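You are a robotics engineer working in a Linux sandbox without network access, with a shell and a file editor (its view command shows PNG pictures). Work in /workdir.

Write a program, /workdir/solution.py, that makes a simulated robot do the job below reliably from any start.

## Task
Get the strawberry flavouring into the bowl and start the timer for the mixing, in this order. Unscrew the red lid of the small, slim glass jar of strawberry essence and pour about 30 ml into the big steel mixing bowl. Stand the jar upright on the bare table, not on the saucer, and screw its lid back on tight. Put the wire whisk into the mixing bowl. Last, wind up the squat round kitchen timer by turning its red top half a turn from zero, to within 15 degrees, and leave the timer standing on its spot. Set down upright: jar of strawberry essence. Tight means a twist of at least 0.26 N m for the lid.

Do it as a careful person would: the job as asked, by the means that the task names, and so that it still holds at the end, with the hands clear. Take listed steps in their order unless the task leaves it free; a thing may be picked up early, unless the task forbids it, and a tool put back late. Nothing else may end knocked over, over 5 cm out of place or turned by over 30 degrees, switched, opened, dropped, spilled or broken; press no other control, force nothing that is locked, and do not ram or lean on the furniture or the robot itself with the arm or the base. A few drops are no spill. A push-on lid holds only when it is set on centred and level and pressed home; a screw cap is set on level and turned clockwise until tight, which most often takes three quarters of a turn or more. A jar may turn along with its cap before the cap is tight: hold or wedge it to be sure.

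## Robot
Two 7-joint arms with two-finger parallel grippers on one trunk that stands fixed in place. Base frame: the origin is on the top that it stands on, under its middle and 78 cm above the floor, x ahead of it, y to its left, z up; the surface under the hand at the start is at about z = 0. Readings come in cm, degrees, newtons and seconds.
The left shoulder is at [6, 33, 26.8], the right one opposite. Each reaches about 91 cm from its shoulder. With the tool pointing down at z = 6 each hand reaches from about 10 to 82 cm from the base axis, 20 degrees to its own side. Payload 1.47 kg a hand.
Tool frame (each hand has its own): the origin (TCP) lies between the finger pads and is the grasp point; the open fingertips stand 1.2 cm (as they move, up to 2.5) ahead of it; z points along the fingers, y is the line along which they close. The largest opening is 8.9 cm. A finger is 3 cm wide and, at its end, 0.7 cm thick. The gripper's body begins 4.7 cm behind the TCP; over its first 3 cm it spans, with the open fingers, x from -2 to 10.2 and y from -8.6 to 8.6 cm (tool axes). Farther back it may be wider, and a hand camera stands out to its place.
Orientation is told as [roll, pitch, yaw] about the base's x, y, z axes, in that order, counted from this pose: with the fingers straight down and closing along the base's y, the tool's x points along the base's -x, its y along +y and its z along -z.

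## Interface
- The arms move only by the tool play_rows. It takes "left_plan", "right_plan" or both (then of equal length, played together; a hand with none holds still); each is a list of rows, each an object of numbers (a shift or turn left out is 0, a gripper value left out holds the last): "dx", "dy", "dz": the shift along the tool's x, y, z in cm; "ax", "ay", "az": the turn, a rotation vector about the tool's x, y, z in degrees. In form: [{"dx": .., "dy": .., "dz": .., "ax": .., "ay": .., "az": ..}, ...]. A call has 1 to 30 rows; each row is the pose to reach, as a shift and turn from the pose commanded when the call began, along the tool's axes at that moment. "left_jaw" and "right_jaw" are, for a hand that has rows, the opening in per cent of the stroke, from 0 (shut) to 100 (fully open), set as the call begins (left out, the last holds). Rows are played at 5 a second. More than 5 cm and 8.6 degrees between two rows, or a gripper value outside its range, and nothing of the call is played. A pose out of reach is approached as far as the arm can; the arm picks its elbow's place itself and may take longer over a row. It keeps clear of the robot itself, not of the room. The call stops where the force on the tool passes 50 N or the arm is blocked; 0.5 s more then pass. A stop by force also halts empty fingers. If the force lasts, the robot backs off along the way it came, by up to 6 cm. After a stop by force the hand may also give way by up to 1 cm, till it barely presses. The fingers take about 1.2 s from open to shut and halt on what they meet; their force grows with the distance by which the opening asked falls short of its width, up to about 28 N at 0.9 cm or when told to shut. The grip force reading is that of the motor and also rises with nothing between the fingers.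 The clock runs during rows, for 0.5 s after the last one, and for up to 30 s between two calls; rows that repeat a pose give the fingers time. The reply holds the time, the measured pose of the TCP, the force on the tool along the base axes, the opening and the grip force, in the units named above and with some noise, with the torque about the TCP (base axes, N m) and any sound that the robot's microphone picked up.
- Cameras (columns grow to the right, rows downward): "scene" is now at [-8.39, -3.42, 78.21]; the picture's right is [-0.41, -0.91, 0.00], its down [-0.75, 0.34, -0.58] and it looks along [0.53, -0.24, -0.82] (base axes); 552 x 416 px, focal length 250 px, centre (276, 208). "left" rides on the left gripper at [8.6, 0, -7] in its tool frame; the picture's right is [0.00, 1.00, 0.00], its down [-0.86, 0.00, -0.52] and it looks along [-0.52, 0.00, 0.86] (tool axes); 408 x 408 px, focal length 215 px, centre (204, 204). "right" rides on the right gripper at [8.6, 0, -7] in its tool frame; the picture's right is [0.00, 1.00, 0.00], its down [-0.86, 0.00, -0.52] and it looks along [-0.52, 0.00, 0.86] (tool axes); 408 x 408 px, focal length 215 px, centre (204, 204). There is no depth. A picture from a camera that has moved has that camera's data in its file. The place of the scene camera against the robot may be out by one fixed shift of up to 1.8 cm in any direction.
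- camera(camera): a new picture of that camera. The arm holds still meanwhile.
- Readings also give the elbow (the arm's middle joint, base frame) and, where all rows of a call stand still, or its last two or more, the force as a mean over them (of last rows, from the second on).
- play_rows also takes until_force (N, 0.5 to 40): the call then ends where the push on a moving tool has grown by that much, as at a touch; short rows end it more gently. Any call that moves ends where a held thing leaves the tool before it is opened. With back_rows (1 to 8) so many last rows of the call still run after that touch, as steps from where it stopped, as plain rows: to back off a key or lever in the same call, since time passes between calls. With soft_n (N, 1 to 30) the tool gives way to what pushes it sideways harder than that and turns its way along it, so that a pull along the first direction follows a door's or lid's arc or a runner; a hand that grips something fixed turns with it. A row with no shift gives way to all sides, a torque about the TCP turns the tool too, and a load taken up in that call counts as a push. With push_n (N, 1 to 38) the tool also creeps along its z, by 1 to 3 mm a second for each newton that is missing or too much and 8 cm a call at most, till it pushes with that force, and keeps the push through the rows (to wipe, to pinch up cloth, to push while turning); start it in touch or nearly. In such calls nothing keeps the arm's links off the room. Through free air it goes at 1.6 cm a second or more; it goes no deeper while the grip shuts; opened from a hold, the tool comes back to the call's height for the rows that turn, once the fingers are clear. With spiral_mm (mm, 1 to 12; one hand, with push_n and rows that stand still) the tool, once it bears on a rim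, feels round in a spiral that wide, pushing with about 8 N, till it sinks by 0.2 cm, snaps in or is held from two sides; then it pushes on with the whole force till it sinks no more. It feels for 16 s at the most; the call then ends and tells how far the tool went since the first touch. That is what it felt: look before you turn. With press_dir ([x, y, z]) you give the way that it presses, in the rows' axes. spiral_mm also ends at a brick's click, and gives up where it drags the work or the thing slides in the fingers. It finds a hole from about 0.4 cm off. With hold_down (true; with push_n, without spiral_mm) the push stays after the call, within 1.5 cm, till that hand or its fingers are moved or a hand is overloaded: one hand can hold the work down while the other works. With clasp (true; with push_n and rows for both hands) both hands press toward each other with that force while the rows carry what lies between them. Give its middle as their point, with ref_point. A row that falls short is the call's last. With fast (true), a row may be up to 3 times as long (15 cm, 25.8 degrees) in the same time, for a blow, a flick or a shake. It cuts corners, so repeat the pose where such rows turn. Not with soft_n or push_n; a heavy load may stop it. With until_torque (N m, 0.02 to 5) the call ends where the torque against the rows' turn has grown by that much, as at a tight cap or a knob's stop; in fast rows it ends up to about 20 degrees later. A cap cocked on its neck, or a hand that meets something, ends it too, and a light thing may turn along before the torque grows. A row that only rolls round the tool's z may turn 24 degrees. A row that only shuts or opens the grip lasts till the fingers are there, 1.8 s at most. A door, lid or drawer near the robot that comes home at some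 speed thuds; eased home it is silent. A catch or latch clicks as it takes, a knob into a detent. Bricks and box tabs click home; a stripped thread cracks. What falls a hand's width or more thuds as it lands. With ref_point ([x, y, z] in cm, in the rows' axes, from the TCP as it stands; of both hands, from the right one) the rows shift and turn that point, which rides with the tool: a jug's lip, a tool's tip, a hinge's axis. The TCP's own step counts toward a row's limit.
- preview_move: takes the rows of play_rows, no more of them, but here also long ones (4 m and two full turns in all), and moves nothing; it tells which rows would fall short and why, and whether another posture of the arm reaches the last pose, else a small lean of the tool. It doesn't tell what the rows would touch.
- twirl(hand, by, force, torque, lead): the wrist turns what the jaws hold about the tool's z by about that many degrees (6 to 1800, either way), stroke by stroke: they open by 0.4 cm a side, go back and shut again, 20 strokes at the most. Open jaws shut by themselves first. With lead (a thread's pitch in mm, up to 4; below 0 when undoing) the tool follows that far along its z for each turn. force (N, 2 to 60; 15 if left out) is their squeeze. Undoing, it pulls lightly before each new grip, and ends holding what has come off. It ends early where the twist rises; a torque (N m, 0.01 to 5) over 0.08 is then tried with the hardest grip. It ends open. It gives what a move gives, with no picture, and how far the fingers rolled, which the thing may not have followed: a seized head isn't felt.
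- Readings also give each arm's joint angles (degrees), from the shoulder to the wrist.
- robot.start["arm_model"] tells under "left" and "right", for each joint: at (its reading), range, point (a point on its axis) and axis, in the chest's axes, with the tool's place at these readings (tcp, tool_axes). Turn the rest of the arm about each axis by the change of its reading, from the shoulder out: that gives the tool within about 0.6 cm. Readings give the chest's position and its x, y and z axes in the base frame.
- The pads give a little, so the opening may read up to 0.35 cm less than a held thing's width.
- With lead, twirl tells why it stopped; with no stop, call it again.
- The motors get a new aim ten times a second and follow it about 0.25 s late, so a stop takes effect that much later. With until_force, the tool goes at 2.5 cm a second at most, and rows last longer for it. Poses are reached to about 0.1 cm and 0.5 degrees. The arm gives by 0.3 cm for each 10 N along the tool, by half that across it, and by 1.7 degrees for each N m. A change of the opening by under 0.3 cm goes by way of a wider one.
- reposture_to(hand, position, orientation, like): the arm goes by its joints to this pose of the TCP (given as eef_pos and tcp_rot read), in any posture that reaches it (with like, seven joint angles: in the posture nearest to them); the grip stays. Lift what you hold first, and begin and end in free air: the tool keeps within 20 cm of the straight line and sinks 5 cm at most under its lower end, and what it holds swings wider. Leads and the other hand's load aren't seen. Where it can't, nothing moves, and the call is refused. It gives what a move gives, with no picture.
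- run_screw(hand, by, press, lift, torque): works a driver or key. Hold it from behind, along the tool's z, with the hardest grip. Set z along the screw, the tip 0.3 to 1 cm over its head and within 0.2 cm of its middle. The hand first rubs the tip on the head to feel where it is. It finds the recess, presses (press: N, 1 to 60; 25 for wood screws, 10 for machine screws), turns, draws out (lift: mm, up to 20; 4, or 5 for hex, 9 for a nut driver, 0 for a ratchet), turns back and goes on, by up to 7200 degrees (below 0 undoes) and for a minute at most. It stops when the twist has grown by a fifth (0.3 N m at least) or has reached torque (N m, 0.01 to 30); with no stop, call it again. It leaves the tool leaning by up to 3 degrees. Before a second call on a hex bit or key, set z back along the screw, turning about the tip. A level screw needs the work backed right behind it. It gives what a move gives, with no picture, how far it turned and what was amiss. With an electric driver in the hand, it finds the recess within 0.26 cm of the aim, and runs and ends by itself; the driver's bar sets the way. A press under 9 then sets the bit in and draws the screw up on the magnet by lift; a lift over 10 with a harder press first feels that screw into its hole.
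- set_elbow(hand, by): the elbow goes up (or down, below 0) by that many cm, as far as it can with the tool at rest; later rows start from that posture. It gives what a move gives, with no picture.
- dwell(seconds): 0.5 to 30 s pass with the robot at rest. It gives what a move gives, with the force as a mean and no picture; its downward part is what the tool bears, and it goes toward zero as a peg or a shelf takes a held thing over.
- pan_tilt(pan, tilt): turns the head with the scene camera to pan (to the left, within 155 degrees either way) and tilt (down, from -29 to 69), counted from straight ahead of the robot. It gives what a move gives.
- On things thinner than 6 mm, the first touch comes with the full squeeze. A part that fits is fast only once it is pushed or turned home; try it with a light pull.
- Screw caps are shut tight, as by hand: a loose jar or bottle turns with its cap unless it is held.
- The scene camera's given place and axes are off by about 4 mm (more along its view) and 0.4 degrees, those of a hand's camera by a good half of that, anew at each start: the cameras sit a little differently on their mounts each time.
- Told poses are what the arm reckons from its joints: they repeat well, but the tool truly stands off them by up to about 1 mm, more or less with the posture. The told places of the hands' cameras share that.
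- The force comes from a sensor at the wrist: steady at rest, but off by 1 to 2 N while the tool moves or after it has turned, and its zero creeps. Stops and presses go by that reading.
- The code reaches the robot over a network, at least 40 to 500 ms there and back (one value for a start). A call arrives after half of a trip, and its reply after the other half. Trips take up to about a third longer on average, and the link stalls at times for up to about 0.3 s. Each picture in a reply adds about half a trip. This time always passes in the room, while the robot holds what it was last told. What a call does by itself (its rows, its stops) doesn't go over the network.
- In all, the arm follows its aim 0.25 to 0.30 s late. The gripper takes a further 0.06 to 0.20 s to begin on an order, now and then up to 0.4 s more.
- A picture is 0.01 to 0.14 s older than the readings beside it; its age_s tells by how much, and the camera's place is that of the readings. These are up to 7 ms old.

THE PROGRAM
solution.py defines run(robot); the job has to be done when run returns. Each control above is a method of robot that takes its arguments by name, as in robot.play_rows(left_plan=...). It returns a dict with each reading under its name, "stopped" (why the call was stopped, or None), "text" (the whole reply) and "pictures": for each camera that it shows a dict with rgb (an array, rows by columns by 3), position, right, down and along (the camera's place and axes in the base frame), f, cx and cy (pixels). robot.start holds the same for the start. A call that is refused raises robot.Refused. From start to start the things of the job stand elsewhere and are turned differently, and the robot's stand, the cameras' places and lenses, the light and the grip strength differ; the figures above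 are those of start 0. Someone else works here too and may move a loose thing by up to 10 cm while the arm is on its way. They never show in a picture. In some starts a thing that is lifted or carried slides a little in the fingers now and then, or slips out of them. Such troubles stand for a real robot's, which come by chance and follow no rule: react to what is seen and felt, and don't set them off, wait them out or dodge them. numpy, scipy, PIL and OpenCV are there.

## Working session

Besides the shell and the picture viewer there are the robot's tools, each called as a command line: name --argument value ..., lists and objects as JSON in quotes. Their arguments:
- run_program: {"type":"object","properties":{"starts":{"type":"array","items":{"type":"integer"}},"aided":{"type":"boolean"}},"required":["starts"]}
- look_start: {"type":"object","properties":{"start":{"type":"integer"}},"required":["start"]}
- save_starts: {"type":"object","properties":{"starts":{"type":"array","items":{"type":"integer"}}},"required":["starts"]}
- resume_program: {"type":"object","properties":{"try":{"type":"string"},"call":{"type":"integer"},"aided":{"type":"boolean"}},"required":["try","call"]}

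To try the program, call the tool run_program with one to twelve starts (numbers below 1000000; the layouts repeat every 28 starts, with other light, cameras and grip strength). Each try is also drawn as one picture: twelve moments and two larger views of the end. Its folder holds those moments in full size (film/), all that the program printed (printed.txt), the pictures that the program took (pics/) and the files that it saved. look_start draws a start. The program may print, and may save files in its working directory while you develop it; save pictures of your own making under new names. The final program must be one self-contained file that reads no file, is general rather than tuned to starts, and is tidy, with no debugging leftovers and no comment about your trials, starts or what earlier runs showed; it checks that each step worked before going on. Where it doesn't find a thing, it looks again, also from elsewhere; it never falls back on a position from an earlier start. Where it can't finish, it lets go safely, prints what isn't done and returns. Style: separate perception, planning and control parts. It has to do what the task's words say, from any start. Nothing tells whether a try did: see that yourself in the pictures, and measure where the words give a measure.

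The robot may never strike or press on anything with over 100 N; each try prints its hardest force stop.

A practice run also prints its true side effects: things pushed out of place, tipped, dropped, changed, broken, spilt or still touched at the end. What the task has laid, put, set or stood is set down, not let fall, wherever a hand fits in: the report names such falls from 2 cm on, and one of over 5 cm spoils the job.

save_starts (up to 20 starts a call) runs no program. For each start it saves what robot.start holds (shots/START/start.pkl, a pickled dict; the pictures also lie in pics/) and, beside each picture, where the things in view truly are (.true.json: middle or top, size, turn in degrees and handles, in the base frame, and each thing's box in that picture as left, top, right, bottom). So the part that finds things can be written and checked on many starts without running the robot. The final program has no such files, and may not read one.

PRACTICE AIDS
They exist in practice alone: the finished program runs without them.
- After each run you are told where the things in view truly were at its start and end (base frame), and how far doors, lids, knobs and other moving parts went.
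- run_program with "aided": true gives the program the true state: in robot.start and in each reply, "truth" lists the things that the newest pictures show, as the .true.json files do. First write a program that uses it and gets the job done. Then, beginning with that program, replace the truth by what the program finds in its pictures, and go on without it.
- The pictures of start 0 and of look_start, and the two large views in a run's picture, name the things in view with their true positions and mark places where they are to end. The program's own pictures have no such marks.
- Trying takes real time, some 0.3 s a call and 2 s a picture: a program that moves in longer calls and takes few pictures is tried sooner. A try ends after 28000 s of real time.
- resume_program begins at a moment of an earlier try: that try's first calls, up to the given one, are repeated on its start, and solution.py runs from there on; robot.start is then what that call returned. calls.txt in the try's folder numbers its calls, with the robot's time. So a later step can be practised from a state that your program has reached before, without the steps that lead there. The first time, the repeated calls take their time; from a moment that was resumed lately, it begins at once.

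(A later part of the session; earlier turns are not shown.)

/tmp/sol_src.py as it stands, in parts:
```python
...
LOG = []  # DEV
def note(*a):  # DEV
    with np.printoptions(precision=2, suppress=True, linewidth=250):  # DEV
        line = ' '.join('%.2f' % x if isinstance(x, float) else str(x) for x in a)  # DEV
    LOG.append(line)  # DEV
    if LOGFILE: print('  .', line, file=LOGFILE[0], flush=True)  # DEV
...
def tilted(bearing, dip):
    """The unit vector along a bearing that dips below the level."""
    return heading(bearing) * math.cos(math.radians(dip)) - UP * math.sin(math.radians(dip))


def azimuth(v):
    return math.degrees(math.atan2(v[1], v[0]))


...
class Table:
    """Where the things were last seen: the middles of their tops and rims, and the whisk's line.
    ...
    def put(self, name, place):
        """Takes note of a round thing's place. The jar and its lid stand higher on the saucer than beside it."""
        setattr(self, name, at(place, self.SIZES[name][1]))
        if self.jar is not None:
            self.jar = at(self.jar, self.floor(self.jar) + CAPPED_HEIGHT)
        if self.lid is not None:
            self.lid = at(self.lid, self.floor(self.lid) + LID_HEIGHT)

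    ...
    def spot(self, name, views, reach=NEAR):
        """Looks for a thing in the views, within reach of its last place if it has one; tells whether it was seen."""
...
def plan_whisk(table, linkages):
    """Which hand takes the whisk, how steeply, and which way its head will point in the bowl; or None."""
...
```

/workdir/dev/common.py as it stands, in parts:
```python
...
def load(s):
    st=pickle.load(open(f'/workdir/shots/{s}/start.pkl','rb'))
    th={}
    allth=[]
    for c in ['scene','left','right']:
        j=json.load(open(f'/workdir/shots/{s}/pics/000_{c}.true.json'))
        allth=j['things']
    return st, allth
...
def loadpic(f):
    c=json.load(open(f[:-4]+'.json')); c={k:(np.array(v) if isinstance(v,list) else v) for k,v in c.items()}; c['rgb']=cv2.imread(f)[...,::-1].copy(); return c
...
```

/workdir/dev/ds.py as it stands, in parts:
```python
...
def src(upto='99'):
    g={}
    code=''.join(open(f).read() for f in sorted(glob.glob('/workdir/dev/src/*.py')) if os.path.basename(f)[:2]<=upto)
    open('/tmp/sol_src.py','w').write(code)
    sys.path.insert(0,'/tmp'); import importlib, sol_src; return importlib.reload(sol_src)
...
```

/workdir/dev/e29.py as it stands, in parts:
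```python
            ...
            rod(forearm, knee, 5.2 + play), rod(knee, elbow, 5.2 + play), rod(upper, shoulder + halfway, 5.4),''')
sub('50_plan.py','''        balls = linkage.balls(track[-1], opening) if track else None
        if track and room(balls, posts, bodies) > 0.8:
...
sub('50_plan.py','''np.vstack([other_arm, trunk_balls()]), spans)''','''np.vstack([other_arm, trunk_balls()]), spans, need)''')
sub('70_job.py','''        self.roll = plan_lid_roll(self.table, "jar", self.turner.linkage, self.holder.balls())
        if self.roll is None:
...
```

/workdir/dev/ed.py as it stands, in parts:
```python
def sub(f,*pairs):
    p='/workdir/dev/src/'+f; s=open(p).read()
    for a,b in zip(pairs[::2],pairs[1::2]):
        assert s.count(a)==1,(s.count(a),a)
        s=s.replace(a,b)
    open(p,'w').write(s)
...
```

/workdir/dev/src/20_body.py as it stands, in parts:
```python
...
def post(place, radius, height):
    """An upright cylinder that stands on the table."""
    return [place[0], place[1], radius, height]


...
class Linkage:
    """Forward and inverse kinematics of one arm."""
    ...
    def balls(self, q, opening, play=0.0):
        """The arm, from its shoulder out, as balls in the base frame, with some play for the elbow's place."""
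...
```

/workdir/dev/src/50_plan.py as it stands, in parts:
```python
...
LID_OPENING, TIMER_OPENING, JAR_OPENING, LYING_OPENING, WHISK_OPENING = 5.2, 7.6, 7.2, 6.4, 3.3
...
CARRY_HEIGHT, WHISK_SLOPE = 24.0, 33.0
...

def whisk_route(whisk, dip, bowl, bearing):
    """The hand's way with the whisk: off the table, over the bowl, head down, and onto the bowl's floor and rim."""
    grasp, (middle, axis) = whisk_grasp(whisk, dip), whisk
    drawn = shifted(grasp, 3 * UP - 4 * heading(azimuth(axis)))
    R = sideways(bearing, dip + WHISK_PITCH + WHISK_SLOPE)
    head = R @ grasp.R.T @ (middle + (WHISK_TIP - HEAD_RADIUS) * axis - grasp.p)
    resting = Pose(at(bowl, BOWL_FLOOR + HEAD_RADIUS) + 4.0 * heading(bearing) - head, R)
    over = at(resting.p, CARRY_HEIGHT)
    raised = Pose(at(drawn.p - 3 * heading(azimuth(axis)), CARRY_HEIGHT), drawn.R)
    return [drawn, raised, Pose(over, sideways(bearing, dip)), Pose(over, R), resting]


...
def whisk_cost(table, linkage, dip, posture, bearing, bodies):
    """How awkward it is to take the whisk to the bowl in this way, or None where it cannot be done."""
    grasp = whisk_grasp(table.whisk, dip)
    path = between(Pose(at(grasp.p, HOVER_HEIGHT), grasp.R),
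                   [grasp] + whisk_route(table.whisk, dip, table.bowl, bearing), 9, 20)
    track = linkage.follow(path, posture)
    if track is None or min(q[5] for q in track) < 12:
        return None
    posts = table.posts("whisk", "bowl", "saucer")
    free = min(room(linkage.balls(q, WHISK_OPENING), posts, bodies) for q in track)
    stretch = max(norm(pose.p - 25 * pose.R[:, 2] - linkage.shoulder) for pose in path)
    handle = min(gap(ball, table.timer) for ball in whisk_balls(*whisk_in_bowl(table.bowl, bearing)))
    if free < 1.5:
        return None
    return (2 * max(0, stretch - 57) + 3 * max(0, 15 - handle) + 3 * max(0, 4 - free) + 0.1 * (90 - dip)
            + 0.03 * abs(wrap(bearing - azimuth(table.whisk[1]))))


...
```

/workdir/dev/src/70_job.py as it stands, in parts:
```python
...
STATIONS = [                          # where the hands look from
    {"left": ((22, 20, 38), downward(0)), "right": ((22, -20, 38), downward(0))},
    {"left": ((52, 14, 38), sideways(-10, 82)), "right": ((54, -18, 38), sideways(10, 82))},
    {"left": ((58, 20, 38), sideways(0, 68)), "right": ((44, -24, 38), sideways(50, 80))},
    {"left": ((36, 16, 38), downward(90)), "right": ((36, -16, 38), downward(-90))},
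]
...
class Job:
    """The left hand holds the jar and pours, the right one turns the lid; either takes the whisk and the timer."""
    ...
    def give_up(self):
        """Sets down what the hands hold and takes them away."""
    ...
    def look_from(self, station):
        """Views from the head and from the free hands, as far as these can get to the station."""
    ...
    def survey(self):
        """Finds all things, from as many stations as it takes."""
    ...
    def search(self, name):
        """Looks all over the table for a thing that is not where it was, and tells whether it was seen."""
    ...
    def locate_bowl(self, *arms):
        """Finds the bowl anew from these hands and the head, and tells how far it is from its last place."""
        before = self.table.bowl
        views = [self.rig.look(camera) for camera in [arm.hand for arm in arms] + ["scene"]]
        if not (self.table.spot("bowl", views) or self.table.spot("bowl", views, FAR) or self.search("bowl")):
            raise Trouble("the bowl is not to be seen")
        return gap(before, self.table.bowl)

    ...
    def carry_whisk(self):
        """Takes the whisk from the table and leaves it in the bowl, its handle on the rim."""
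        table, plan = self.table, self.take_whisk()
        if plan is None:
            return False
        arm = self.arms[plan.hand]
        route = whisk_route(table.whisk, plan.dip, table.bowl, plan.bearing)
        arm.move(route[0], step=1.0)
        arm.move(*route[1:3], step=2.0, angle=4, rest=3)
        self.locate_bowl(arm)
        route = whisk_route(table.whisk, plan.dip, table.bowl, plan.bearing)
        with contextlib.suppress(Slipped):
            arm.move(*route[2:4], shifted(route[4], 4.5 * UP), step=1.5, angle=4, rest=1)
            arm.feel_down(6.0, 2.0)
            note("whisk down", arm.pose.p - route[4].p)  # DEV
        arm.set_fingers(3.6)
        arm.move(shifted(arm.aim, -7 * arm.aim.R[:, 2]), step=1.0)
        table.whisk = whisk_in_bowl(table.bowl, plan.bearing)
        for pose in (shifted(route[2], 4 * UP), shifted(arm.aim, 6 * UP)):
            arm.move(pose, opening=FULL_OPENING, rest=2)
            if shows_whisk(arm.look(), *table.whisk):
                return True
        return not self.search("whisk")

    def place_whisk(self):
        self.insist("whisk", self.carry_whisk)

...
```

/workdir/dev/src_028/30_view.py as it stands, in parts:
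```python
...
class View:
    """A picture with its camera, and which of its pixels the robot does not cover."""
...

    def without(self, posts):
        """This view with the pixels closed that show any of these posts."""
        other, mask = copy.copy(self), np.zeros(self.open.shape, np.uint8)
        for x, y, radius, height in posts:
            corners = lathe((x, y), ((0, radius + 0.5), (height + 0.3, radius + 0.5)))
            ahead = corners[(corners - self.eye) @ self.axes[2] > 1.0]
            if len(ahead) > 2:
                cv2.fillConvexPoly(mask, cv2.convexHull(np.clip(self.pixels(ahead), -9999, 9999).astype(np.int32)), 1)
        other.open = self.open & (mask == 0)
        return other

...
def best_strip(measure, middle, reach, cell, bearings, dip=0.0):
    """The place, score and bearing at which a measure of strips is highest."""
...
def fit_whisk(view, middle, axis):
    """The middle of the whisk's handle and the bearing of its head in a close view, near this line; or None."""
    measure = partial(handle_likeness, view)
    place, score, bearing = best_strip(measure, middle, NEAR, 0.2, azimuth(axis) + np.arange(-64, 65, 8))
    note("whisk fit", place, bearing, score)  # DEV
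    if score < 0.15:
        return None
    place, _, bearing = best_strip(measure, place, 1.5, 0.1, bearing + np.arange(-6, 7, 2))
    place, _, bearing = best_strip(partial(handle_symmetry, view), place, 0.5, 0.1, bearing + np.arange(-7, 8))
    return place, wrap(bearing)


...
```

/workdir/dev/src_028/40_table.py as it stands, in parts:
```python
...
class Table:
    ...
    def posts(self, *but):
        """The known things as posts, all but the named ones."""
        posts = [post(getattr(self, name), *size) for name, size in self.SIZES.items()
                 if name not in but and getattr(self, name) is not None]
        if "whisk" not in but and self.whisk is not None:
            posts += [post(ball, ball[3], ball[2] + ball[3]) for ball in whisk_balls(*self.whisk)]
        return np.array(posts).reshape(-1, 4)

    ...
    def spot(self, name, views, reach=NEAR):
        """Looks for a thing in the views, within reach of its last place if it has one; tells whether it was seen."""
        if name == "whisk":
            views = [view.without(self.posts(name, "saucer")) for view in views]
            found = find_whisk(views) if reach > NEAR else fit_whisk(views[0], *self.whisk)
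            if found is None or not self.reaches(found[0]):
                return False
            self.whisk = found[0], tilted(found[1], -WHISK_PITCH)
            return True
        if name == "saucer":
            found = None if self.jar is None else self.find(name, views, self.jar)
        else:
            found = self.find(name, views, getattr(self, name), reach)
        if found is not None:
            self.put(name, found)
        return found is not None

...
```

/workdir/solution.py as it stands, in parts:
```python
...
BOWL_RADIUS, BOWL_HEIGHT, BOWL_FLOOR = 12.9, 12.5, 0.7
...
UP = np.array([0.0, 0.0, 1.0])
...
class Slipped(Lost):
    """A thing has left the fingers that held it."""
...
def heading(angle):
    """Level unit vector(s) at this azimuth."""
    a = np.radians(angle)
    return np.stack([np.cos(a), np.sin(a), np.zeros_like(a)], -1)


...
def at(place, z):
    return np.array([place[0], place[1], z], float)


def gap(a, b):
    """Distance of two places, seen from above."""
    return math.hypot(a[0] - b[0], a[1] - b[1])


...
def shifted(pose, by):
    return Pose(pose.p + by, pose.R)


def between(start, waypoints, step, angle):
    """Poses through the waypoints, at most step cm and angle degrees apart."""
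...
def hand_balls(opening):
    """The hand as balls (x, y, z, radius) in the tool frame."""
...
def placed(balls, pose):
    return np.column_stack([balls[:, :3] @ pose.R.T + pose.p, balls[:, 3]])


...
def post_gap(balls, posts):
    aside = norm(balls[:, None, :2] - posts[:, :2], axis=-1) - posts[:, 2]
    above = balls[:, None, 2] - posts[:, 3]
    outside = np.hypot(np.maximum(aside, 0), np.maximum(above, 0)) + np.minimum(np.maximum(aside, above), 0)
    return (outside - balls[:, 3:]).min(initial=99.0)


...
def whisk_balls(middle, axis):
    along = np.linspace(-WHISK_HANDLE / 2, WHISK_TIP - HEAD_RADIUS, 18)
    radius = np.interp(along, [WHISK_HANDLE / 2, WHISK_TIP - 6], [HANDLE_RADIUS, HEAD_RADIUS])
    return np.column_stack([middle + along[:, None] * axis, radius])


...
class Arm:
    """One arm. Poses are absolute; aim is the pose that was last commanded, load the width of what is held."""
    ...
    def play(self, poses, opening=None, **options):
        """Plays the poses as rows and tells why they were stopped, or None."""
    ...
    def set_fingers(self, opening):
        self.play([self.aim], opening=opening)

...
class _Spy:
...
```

```bash
cd /workdir/dev; cat wrap.py only_whisk.py; cat t_inb.py t_wh4.py | head -70
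```

```text
class _Spy:
    NAMES = {'jar of strawberry essence': 'jar', 'steel mixing bowl': 'bowl', 'whisk': 'whisk', 'dial': 'dial', 'kitchen timer': 'timer', 'lid': 'lid', 'saucer': 'saucer'}
    def __init__(s, robot):
        import json
        s.r, s.start, s.Refused, s.n, s.T, s.idx, s.last = robot, robot.start, robot.Refused, 0, {}, [], robot.start
        s.f = open('log.txt', 'w'); LOGFILE.append(s.f); s.truth(robot.start)
    def truth(s, r):
        for t in r.get('truth') or []:
            k = s.NAMES.get(t['name'])
            if k is None or (k == 'lid' and t['size'][0] < 3.8 and t['centre'][1] > 5): continue
            v = (t['centre'], t.get('yaw', t.get('now')), t.get('tilt'))
            if s.T.get(k) != v: s.T[k] = v; print('    T', k, *v, file=s.f)
    def __getattr__(s, name):
        def call(**k):
            import json
            try: r = getattr(s.r, name)(**k)
            except s.Refused as e:
                s.n += 1; print(s.n, name, 'REFUSED', e, file=s.f, flush=True); raise
            s.n += 1
            if name == 'camera':
                print(s.n, 'pic', k['camera'], file=s.f)
                s.idx.append(dict(tag=str(s.n), cam=k['camera'], truth=r.get('truth'), state={a: b for a, b in s.last.items() if a not in ('pictures', 'truth', 'text', 'arm_model')}))
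                json.dump(s.idx, open('index.json', 'w'))
            elif 'time' in r:
                s.last = r
                hs = [h for h in HANDS if h + '_plan' in k or k.get('hand') == h] or []
                o = {a: (round(b, 2) if isinstance(b, float) else b) for a, b in k.items() if a not in ('left_plan', 'right_plan', 'like', 'position', 'orientation', 'hand')}
                print(s.n, r['time'], name[:4], o or '', *[f"{h[0].upper()} {r[h+'_eef_pos']} {r[h+'_tcp_rot']} w{r[h+'_gripper_width']} g{r[h+'_grasp_force']} F{r.get(h+'_mean force') or r[h+'_wrist_force']} M{r[h+'_moment']} q{[round(x) for x in r[h+'_joint angles']]}".replace(', ', ',') for h in hs], file=s.f)
            if r.get('stopped'): print('    STOP', r['stopped'][:150], file=s.f)
            x = [l for l in r['text'].split('\n') if l and not l.startswith(('time', 'left_', 'right_', 'chest', 'head', 'taken', 'stopped')) and 'joints allow' not in l]
            if x and name != 'camera': print('    TEXT', x, file=s.f)
            s.truth(r); s.f.flush()
            return r
        return call

_run = run
def run(robot):
    _run(_Spy(robot))

def run(robot):
    job = Job(_Spy(robot))
    job.table.saucer = at((80, 40), 2)
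    job.survey(); note('clutter', len(job.table.clutter))
    job.place_whisk()
from t_neck import *
from functools import partial
for a in sys.argv[1:]:
    d,t=a.split(':'); f,e=views('/workdir/runs/'+d.replace('_','_start'))[t]; v=S.View(loadpic(f),np.zeros((0,4)))
    T={x['name']:x for x in e['truth']}; bowl=np.array(T['steel mixing bowl']['centre']); b=T['whisk']['yaw']; out=[]
    for db in (0,-45,-30,30,45):
        mid,ax=S.whisk_in_bowl(bowl,b+db)
        p,s,bb=S.best_strip(partial(S.handle_likeness,v),mid,3.0,0.2,b+db+np.arange(-12,13,4),S.WHISK_SLOPE); out+=['%.2f'%s]+([p-mid,bb-b] if db==0 else [])
    print(a,*out)
from t_wh import *
from functools import partial
D=[d for d in data() if d[0][:3]>='013']
def sym(view,strip,faint=0.7,ahead=0,n=10):
    shade,_=view.flat(view.shade,strip.points)
    slope=np.gradient(shade,strip.cell,axis=1); slope/=np.hypot(slope,faint)
    mirrored=sum(-np.roll(slope,k,1)*np.roll(slope,-k,1) for k in range(1,n+1))/n
    return strip.mean(mirrored,(-5.6,5.6+ahead),(0,0))
res={}
for n,v,c,yaw,z in D:
    ax=S.heading(yaw+0.6); mid=S.at(c-8*ax-0.11*S.heading(yaw+90),1.4)
    m=partial(S.handle_likeness,v)
    p,sc,b=S.best_strip(m,mid,13,0.2,yaw+np.arange(-64,65,8))
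    p0,sc0,b0=S.best_strip(m,mid,13,0.2,yaw+180+np.arange(-64,65,8))
    if sc<0.3 or sc0>sc*0.8: print(n,z,'%.2f rev %.2f'%(sc,sc0),p-mid,b-yaw)
    p,_,b=S.best_strip(m,p,1.5,0.1,b+np.arange(-6,7)); f=(p,b)
    def err(p,b): return (float((p-1.6*S.heading(b)-mid)@S.heading(yaw+90.6)), S.wrap(b-yaw-.6),float((p-mid)@ax))
    res.setdefault((z<13,'old'),[]).append(err(*f))
    for key in ((0.7,0,10),(0.3,0,10),(0.7,4,10),(1.5,4,10),(0.7,4,8)):
        p,s,b=S.best_strip(partial(sym,v,faint=key[0],ahead=key[1],n=key[2]),f[0],0.5,0.1,f[1]+np.arange(-7,8))
        res.setdefault((z<13,key),[]).append(err(p,b))
for k,e in sorted(res.items(),key=str):
    e=np.array(e); print(k,len(e),'mean',e.mean(0),'std',e.std(0),'max',np.abs(e-e.mean(0)).max(0))
```

```bash
cd /workdir/dev; export OMP_NUM_THREADS=1; cat > e30.py <<'E'
from ed import *
sub('30_view.py','''    def without(self, posts):
        """This view with the pixels closed that show any of these posts."""''','''    def without(self, posts, taper=1.0):
        """This view with the pixels closed that show any of these posts, which may taper toward their feet."""''')
sub('30_view.py','''((0, radius + 0.5), (height + 0.3, radius + 0.5)))''','''((0, taper * radius + 0.5), (height + 0.3, radius + 0.5)))''')
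sub('40_table.py','''            views = [view.without(self.posts(name, "saucer")) for view in views]
''','''            bowl = [] if self.bowl is None else [post(self.bowl, *self.SIZES["bowl"])]
            views = [view.without(self.posts(name, "saucer", "bowl")).without(bowl, 0.6) for view in views]
''')
E
python e30.py; cat > t_dir.py <<'E'
import sys,re; sys.path.insert(0,'/workdir/dev')
from ds import *
from functools import partial
S=src('59'); np.set_printoptions(precision=1,suppress=True)
st,_=load(0); L={h:S.Linkage(st,h) for h in S.HANDS}
def vec(l): return np.array([float(x) for x in re.search(r'\[(.*?)\]',l).group(1).split()])
def pics(d):
    idx=json.load(open(d+'/index.json')); fs=[f for f in sorted(glob.glob(d+'/pics/*.png')) if not os.path.basename(f).startswith('000')]
    return {e['tag']:(f,e) for e,f in zip(idx,fs)}
def view(P,t,both=False):
    f,e=P[t]; s=e['state']
    return S.View(loadpic(f),np.vstack([L[h].balls(np.array(s[h+'_joint angles']),s[h+'_gripper_width']) for h in S.HANDS if both or h==e['cam']]))
if __name__=='__main__':
 for d in sorted(sum([glob.glob(f'/workdir/runs/{r}*') for r in sys.argv[1:]],[])):
  if not os.path.exists(d+'/log.txt'): continue
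  P=pics(d); out=[]
  for l in open(d+'/log.txt'):
    if ' pic ' in l: t=l.split()[0]
    if '. rim 12.9' in l: bowl=vec(l)
    if '. whisk fit' in l:
        p=vec(l); b=float(l.split(']')[1].split()[0]); v=view(P,t).without([S.post(bowl,12.9,12.5)],0.6); m=partial(S.handle_likeness,v)
        f=S.best_strip(m,p,13,0.2,b+np.arange(-16,17,8)); r=S.best_strip(m,f[0],8,0.2,f[2]+180+np.arange(-16,17,8))
        out.append('%.2f/%.2f'%(f[1],r[1]))
  print(d[-12:],*out,flush=True)
E
python t_dir.py 025 026 > /tmp/a.txt & python t_dir.py 028 029 023 > /tmp/b.txt; wait; cat /tmp/a.txt /tmp/b.txt | sed 's/_start/_/' | paste - - 
```

```text
023_100 0.39/0.10 0.40/0.16 0.36/0.24 0.38/0.20 0.40/0.26	023_101 0.37/0.13 0.42/0.19
023_102 0.47/0.13 0.48/0.16	023_103 0.50/0.31 0.49/0.28
023_104 0.46/0.18 0.50/0.17 0.39/0.18 0.28/0.15 0.35/0.10	023_105 0.23/0.09 0.47/0.23
023_106 0.47/0.12 0.49/0.16	023_107 0.44/0.15 0.43/0.18
023_108 0.29/0.21 0.36/0.27	023_109
023_110 0.50/0.13 0.54/0.17	023_111 0.51/0.13 0.36/0.31 0.47/0.30 0.48/0.26
028_146 0.40/0.15 0.40/0.14	028_147 0.41/0.23 0.41/0.18
028_148 0.41/0.17 0.46/0.25	028_149 0.45/0.15 0.47/0.15
028_150	028_151 0.40/0.24 0.41/0.26
028_152	028_153 0.37/0.12 0.44/0.14
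028_154 0.43/0.16 0.43/0.30 0.41/0.28 0.45/0.31	028_155 0.43/0.17 0.45/0.21
028_156 0.48/0.15 0.33/0.18 0.45/0.24 0.42/0.26	028_157 0.41/0.16 0.47/0.22
029_150 0.45/0.11 0.48/0.13	029_152 0.40/0.11 0.40/0.18
029_158 0.44/0.12 0.49/0.18	029_160 0.48/0.19 0.52/0.25
029_161 0.39/0.10 0.45/0.24	029_162 0.42/0.11 0.44/0.14
029_163 0.43/0.13 0.43/0.12	029_164 0.41/0.26 0.45/0.25 0.25/0.36 0.23/0.42 0.20/0.27
029_165 0.38/0.13 0.44/0.16	029_166 0.50/0.13 0.47/0.14
029_167 0.50/0.11 0.52/0.14	029_168 0.40/0.12 0.42/0.16Traceback (most recent call last):
  File "/workdir/dev/t_dir.py", line 5, in <module>
    st,_=load(0); L={h:S.Linkage(st,h) for h in S.HANDS}
                                                ^^^^^^^
AttributeError: module 'sol_src' has no attribute 'HANDS'
```

```bash
cd /workdir/dev; export OMP_NUM_THREADS=1; cat > e31.py <<'E'
from ed import *
sub('30_view.py','''    note("whisk fit", place, bearing, score)  # DEV
''','''    reverse = best_strip(measure, place, 8.0, 0.2, bearing + np.arange(164, 197, 8))
    note("whisk fit", place, bearing, score, reverse[1])  # DEV
    if reverse[1] > 1.15 * score:
        place, score, bearing = reverse
''')
sub('30_view.py','''in a close view, near this line; or None."""''','''in a close view, near this line or turned round."""''')
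E
python e31.py; cat > t_164.py <<'E'
from t_dir import *
P=pics('/workdir/runs/029_start164')
tb=S.Table(); tb.put('saucer',np.array([26.1,-23,0])); tb.put('jar',np.array([22.9,-5.6,0])); tb.put('bowl',np.array([61.2,-20.6,0])); tb.put('timer',np.array([41.2,-12.2,0]))
tags=['186','187','188','193','194','199','200','205','206']
V=[view(P,t,True) for t in tags]
for n in (5,7,9):
    S.LOG.clear(); tb.whisk=None; print(tb.spot('whisk',V[:n],S.FAR),S.LOG,tb.whisk)
for t in ('210','214'):
    tb.whisk=np.array([43.2,-26.6,1.4]),S.tilted(248,-4.5); S.LOG.clear(); print(tb.spot('whisk',[view(P,t)]),S.LOG,tb.whisk[0],S.azimuth(tb.whisk[1]))
print(S.plan_whisk(tb,L))
E
python t_164.py
```

```text
False ['whisk [ 45.02 -23.23   1.4 ] 56 0.76'] None
True ['whisk [ 43.39 -26.58   1.4 ] 64 1.18'] (array([ 43.5, -26.4,   1.4]), array([0.5, 0.8, 0.1]))
True ['whisk [ 44.01 -25.32   1.4 ] 64 1.26'] (array([ 44. , -24.9,   1.4]), array([0.5, 0.9, 0.1]))
True ['whisk fit [ 45.49 -22.04   1.4 ] -128.00 0.23 0.38'] [ 43.4 -25.9   1.4] 59.99999999999999
True ['whisk fit [ 43.35 -26.23   1.4 ] -112.00 0.23 0.42'] [ 43.6 -25.7   1.4] 61.0
WhiskPlan(hand='right', dip=75, posture=array([  2. , -24.1,   0.2, 146.1,  16.6,  51.3, -68.5]), bearing=np.float64(37.6584036464469))
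```

```bash
cd /workdir/dev; export OMP_NUM_THREADS=1; cat > e32.py <<'E'
from ed import *
sub('50_plan.py','''def whisk_route(whisk, dip, bowl, bearing):''','''def from_under_rim(balls, bowl):
    """The shift that takes these balls out from under the bowl's flank; none where they are clear of it."""
    ball = min(balls, key=lambda ball: gap(ball, bowl) - ball[3])
    overhang = max(0.0, BOWL_RADIUS + 1.0 + ball[3] - gap(ball, bowl))
    return overhang * (heading(azimuth(ball[:3] - bowl)) + UP / 2)


def whisk_route(whisk, dip, bowl, bearing):''')
sub('50_plan.py','''    drawn = shifted(grasp, 3 * UP - 4 * heading(azimuth(axis)))
''','''    back = -heading(azimuth(axis))
    drawn = shifted(grasp, 3 * UP + 4 * back + from_under_rim(whisk_balls(middle + 4 * back, axis), bowl))
''')
sub('50_plan.py','''at(drawn.p - 3 * heading(azimuth(axis)), CARRY_HEIGHT)''','''at(drawn.p + 3 * back, CARRY_HEIGHT)''')
sub('50_plan.py','''    if free < 1.5:
        return None
    return (2 * max(0, stretch - 57) + 3 * max(0, 15 - handle) + 3 * max(0, 4 - free) + 0.1 * (90 - dip)
''','''    beside = post_gap(placed(hand_balls(WHISK_OPENING), grasp), np.array([post(table.bowl, *Table.SIZES["bowl"])]))
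    if free < 1.5 or beside < -1.0:
        return None
    return (2 * max(0, stretch - 57) + 3 * max(0, 15 - handle) + 3 * max(0, 4 - min(free, beside)) + 0.1 * (90 - dip)
''')
sub('70_job.py','''        arm.move(*route[1:3], step=2.0, angle=4, rest=3)
        self.locate_bowl(arm)
        route = whisk_route(table.whisk, plan.dip, table.bowl, plan.bearing)
        with contextlib.suppress(Slipped):
''','''        arm.move(route[1], step=2.0)
        with contextlib.suppress(Slipped):
            arm.move(route[2], step=2.0, angle=4, rest=3)
            self.locate_bowl(arm)
            route = whisk_route(table.whisk, plan.dip, table.bowl, plan.bearing)
''')
E
python e32.py; cat > drop_whisk.py <<'E'

def run(robot):
    job = Job(_Spy(robot))
    job.survey()
    frac = [0.1, 0.4, 0.6, 0.75, 0.9, 1.0][int(abs(job.table.timer[0] * 40 + job.table.bowl[1] * 10)) % 6]
    move, state = Arm.move, []
    def faulty(self, *w, **k):
        if self.load and not state and k.get('rest') == 3 and k.get('angle') == 4:
            state.append(1)
            poses = between(self.aim, w, 2.0, 4)
            self.play(poses[:max(1, int(frac * len(poses)))])
            self.set_fingers(3.4); note('DROP', frac); print('DROP', frac)
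            raise Slipped('test')
        return move(self, *w, **k)
    Arm.move = faulty
    try:
        job.place_whisk()
        print('believes whisk at', job.table.whisk)
    except Trouble as t:
        print('Stopped', t); job.give_up()
    job.look_from(STATIONS[1])
E
./build.sh dev; cat drop_whisk.py >> ../solution.py
```

```text
1860 solution.py
```

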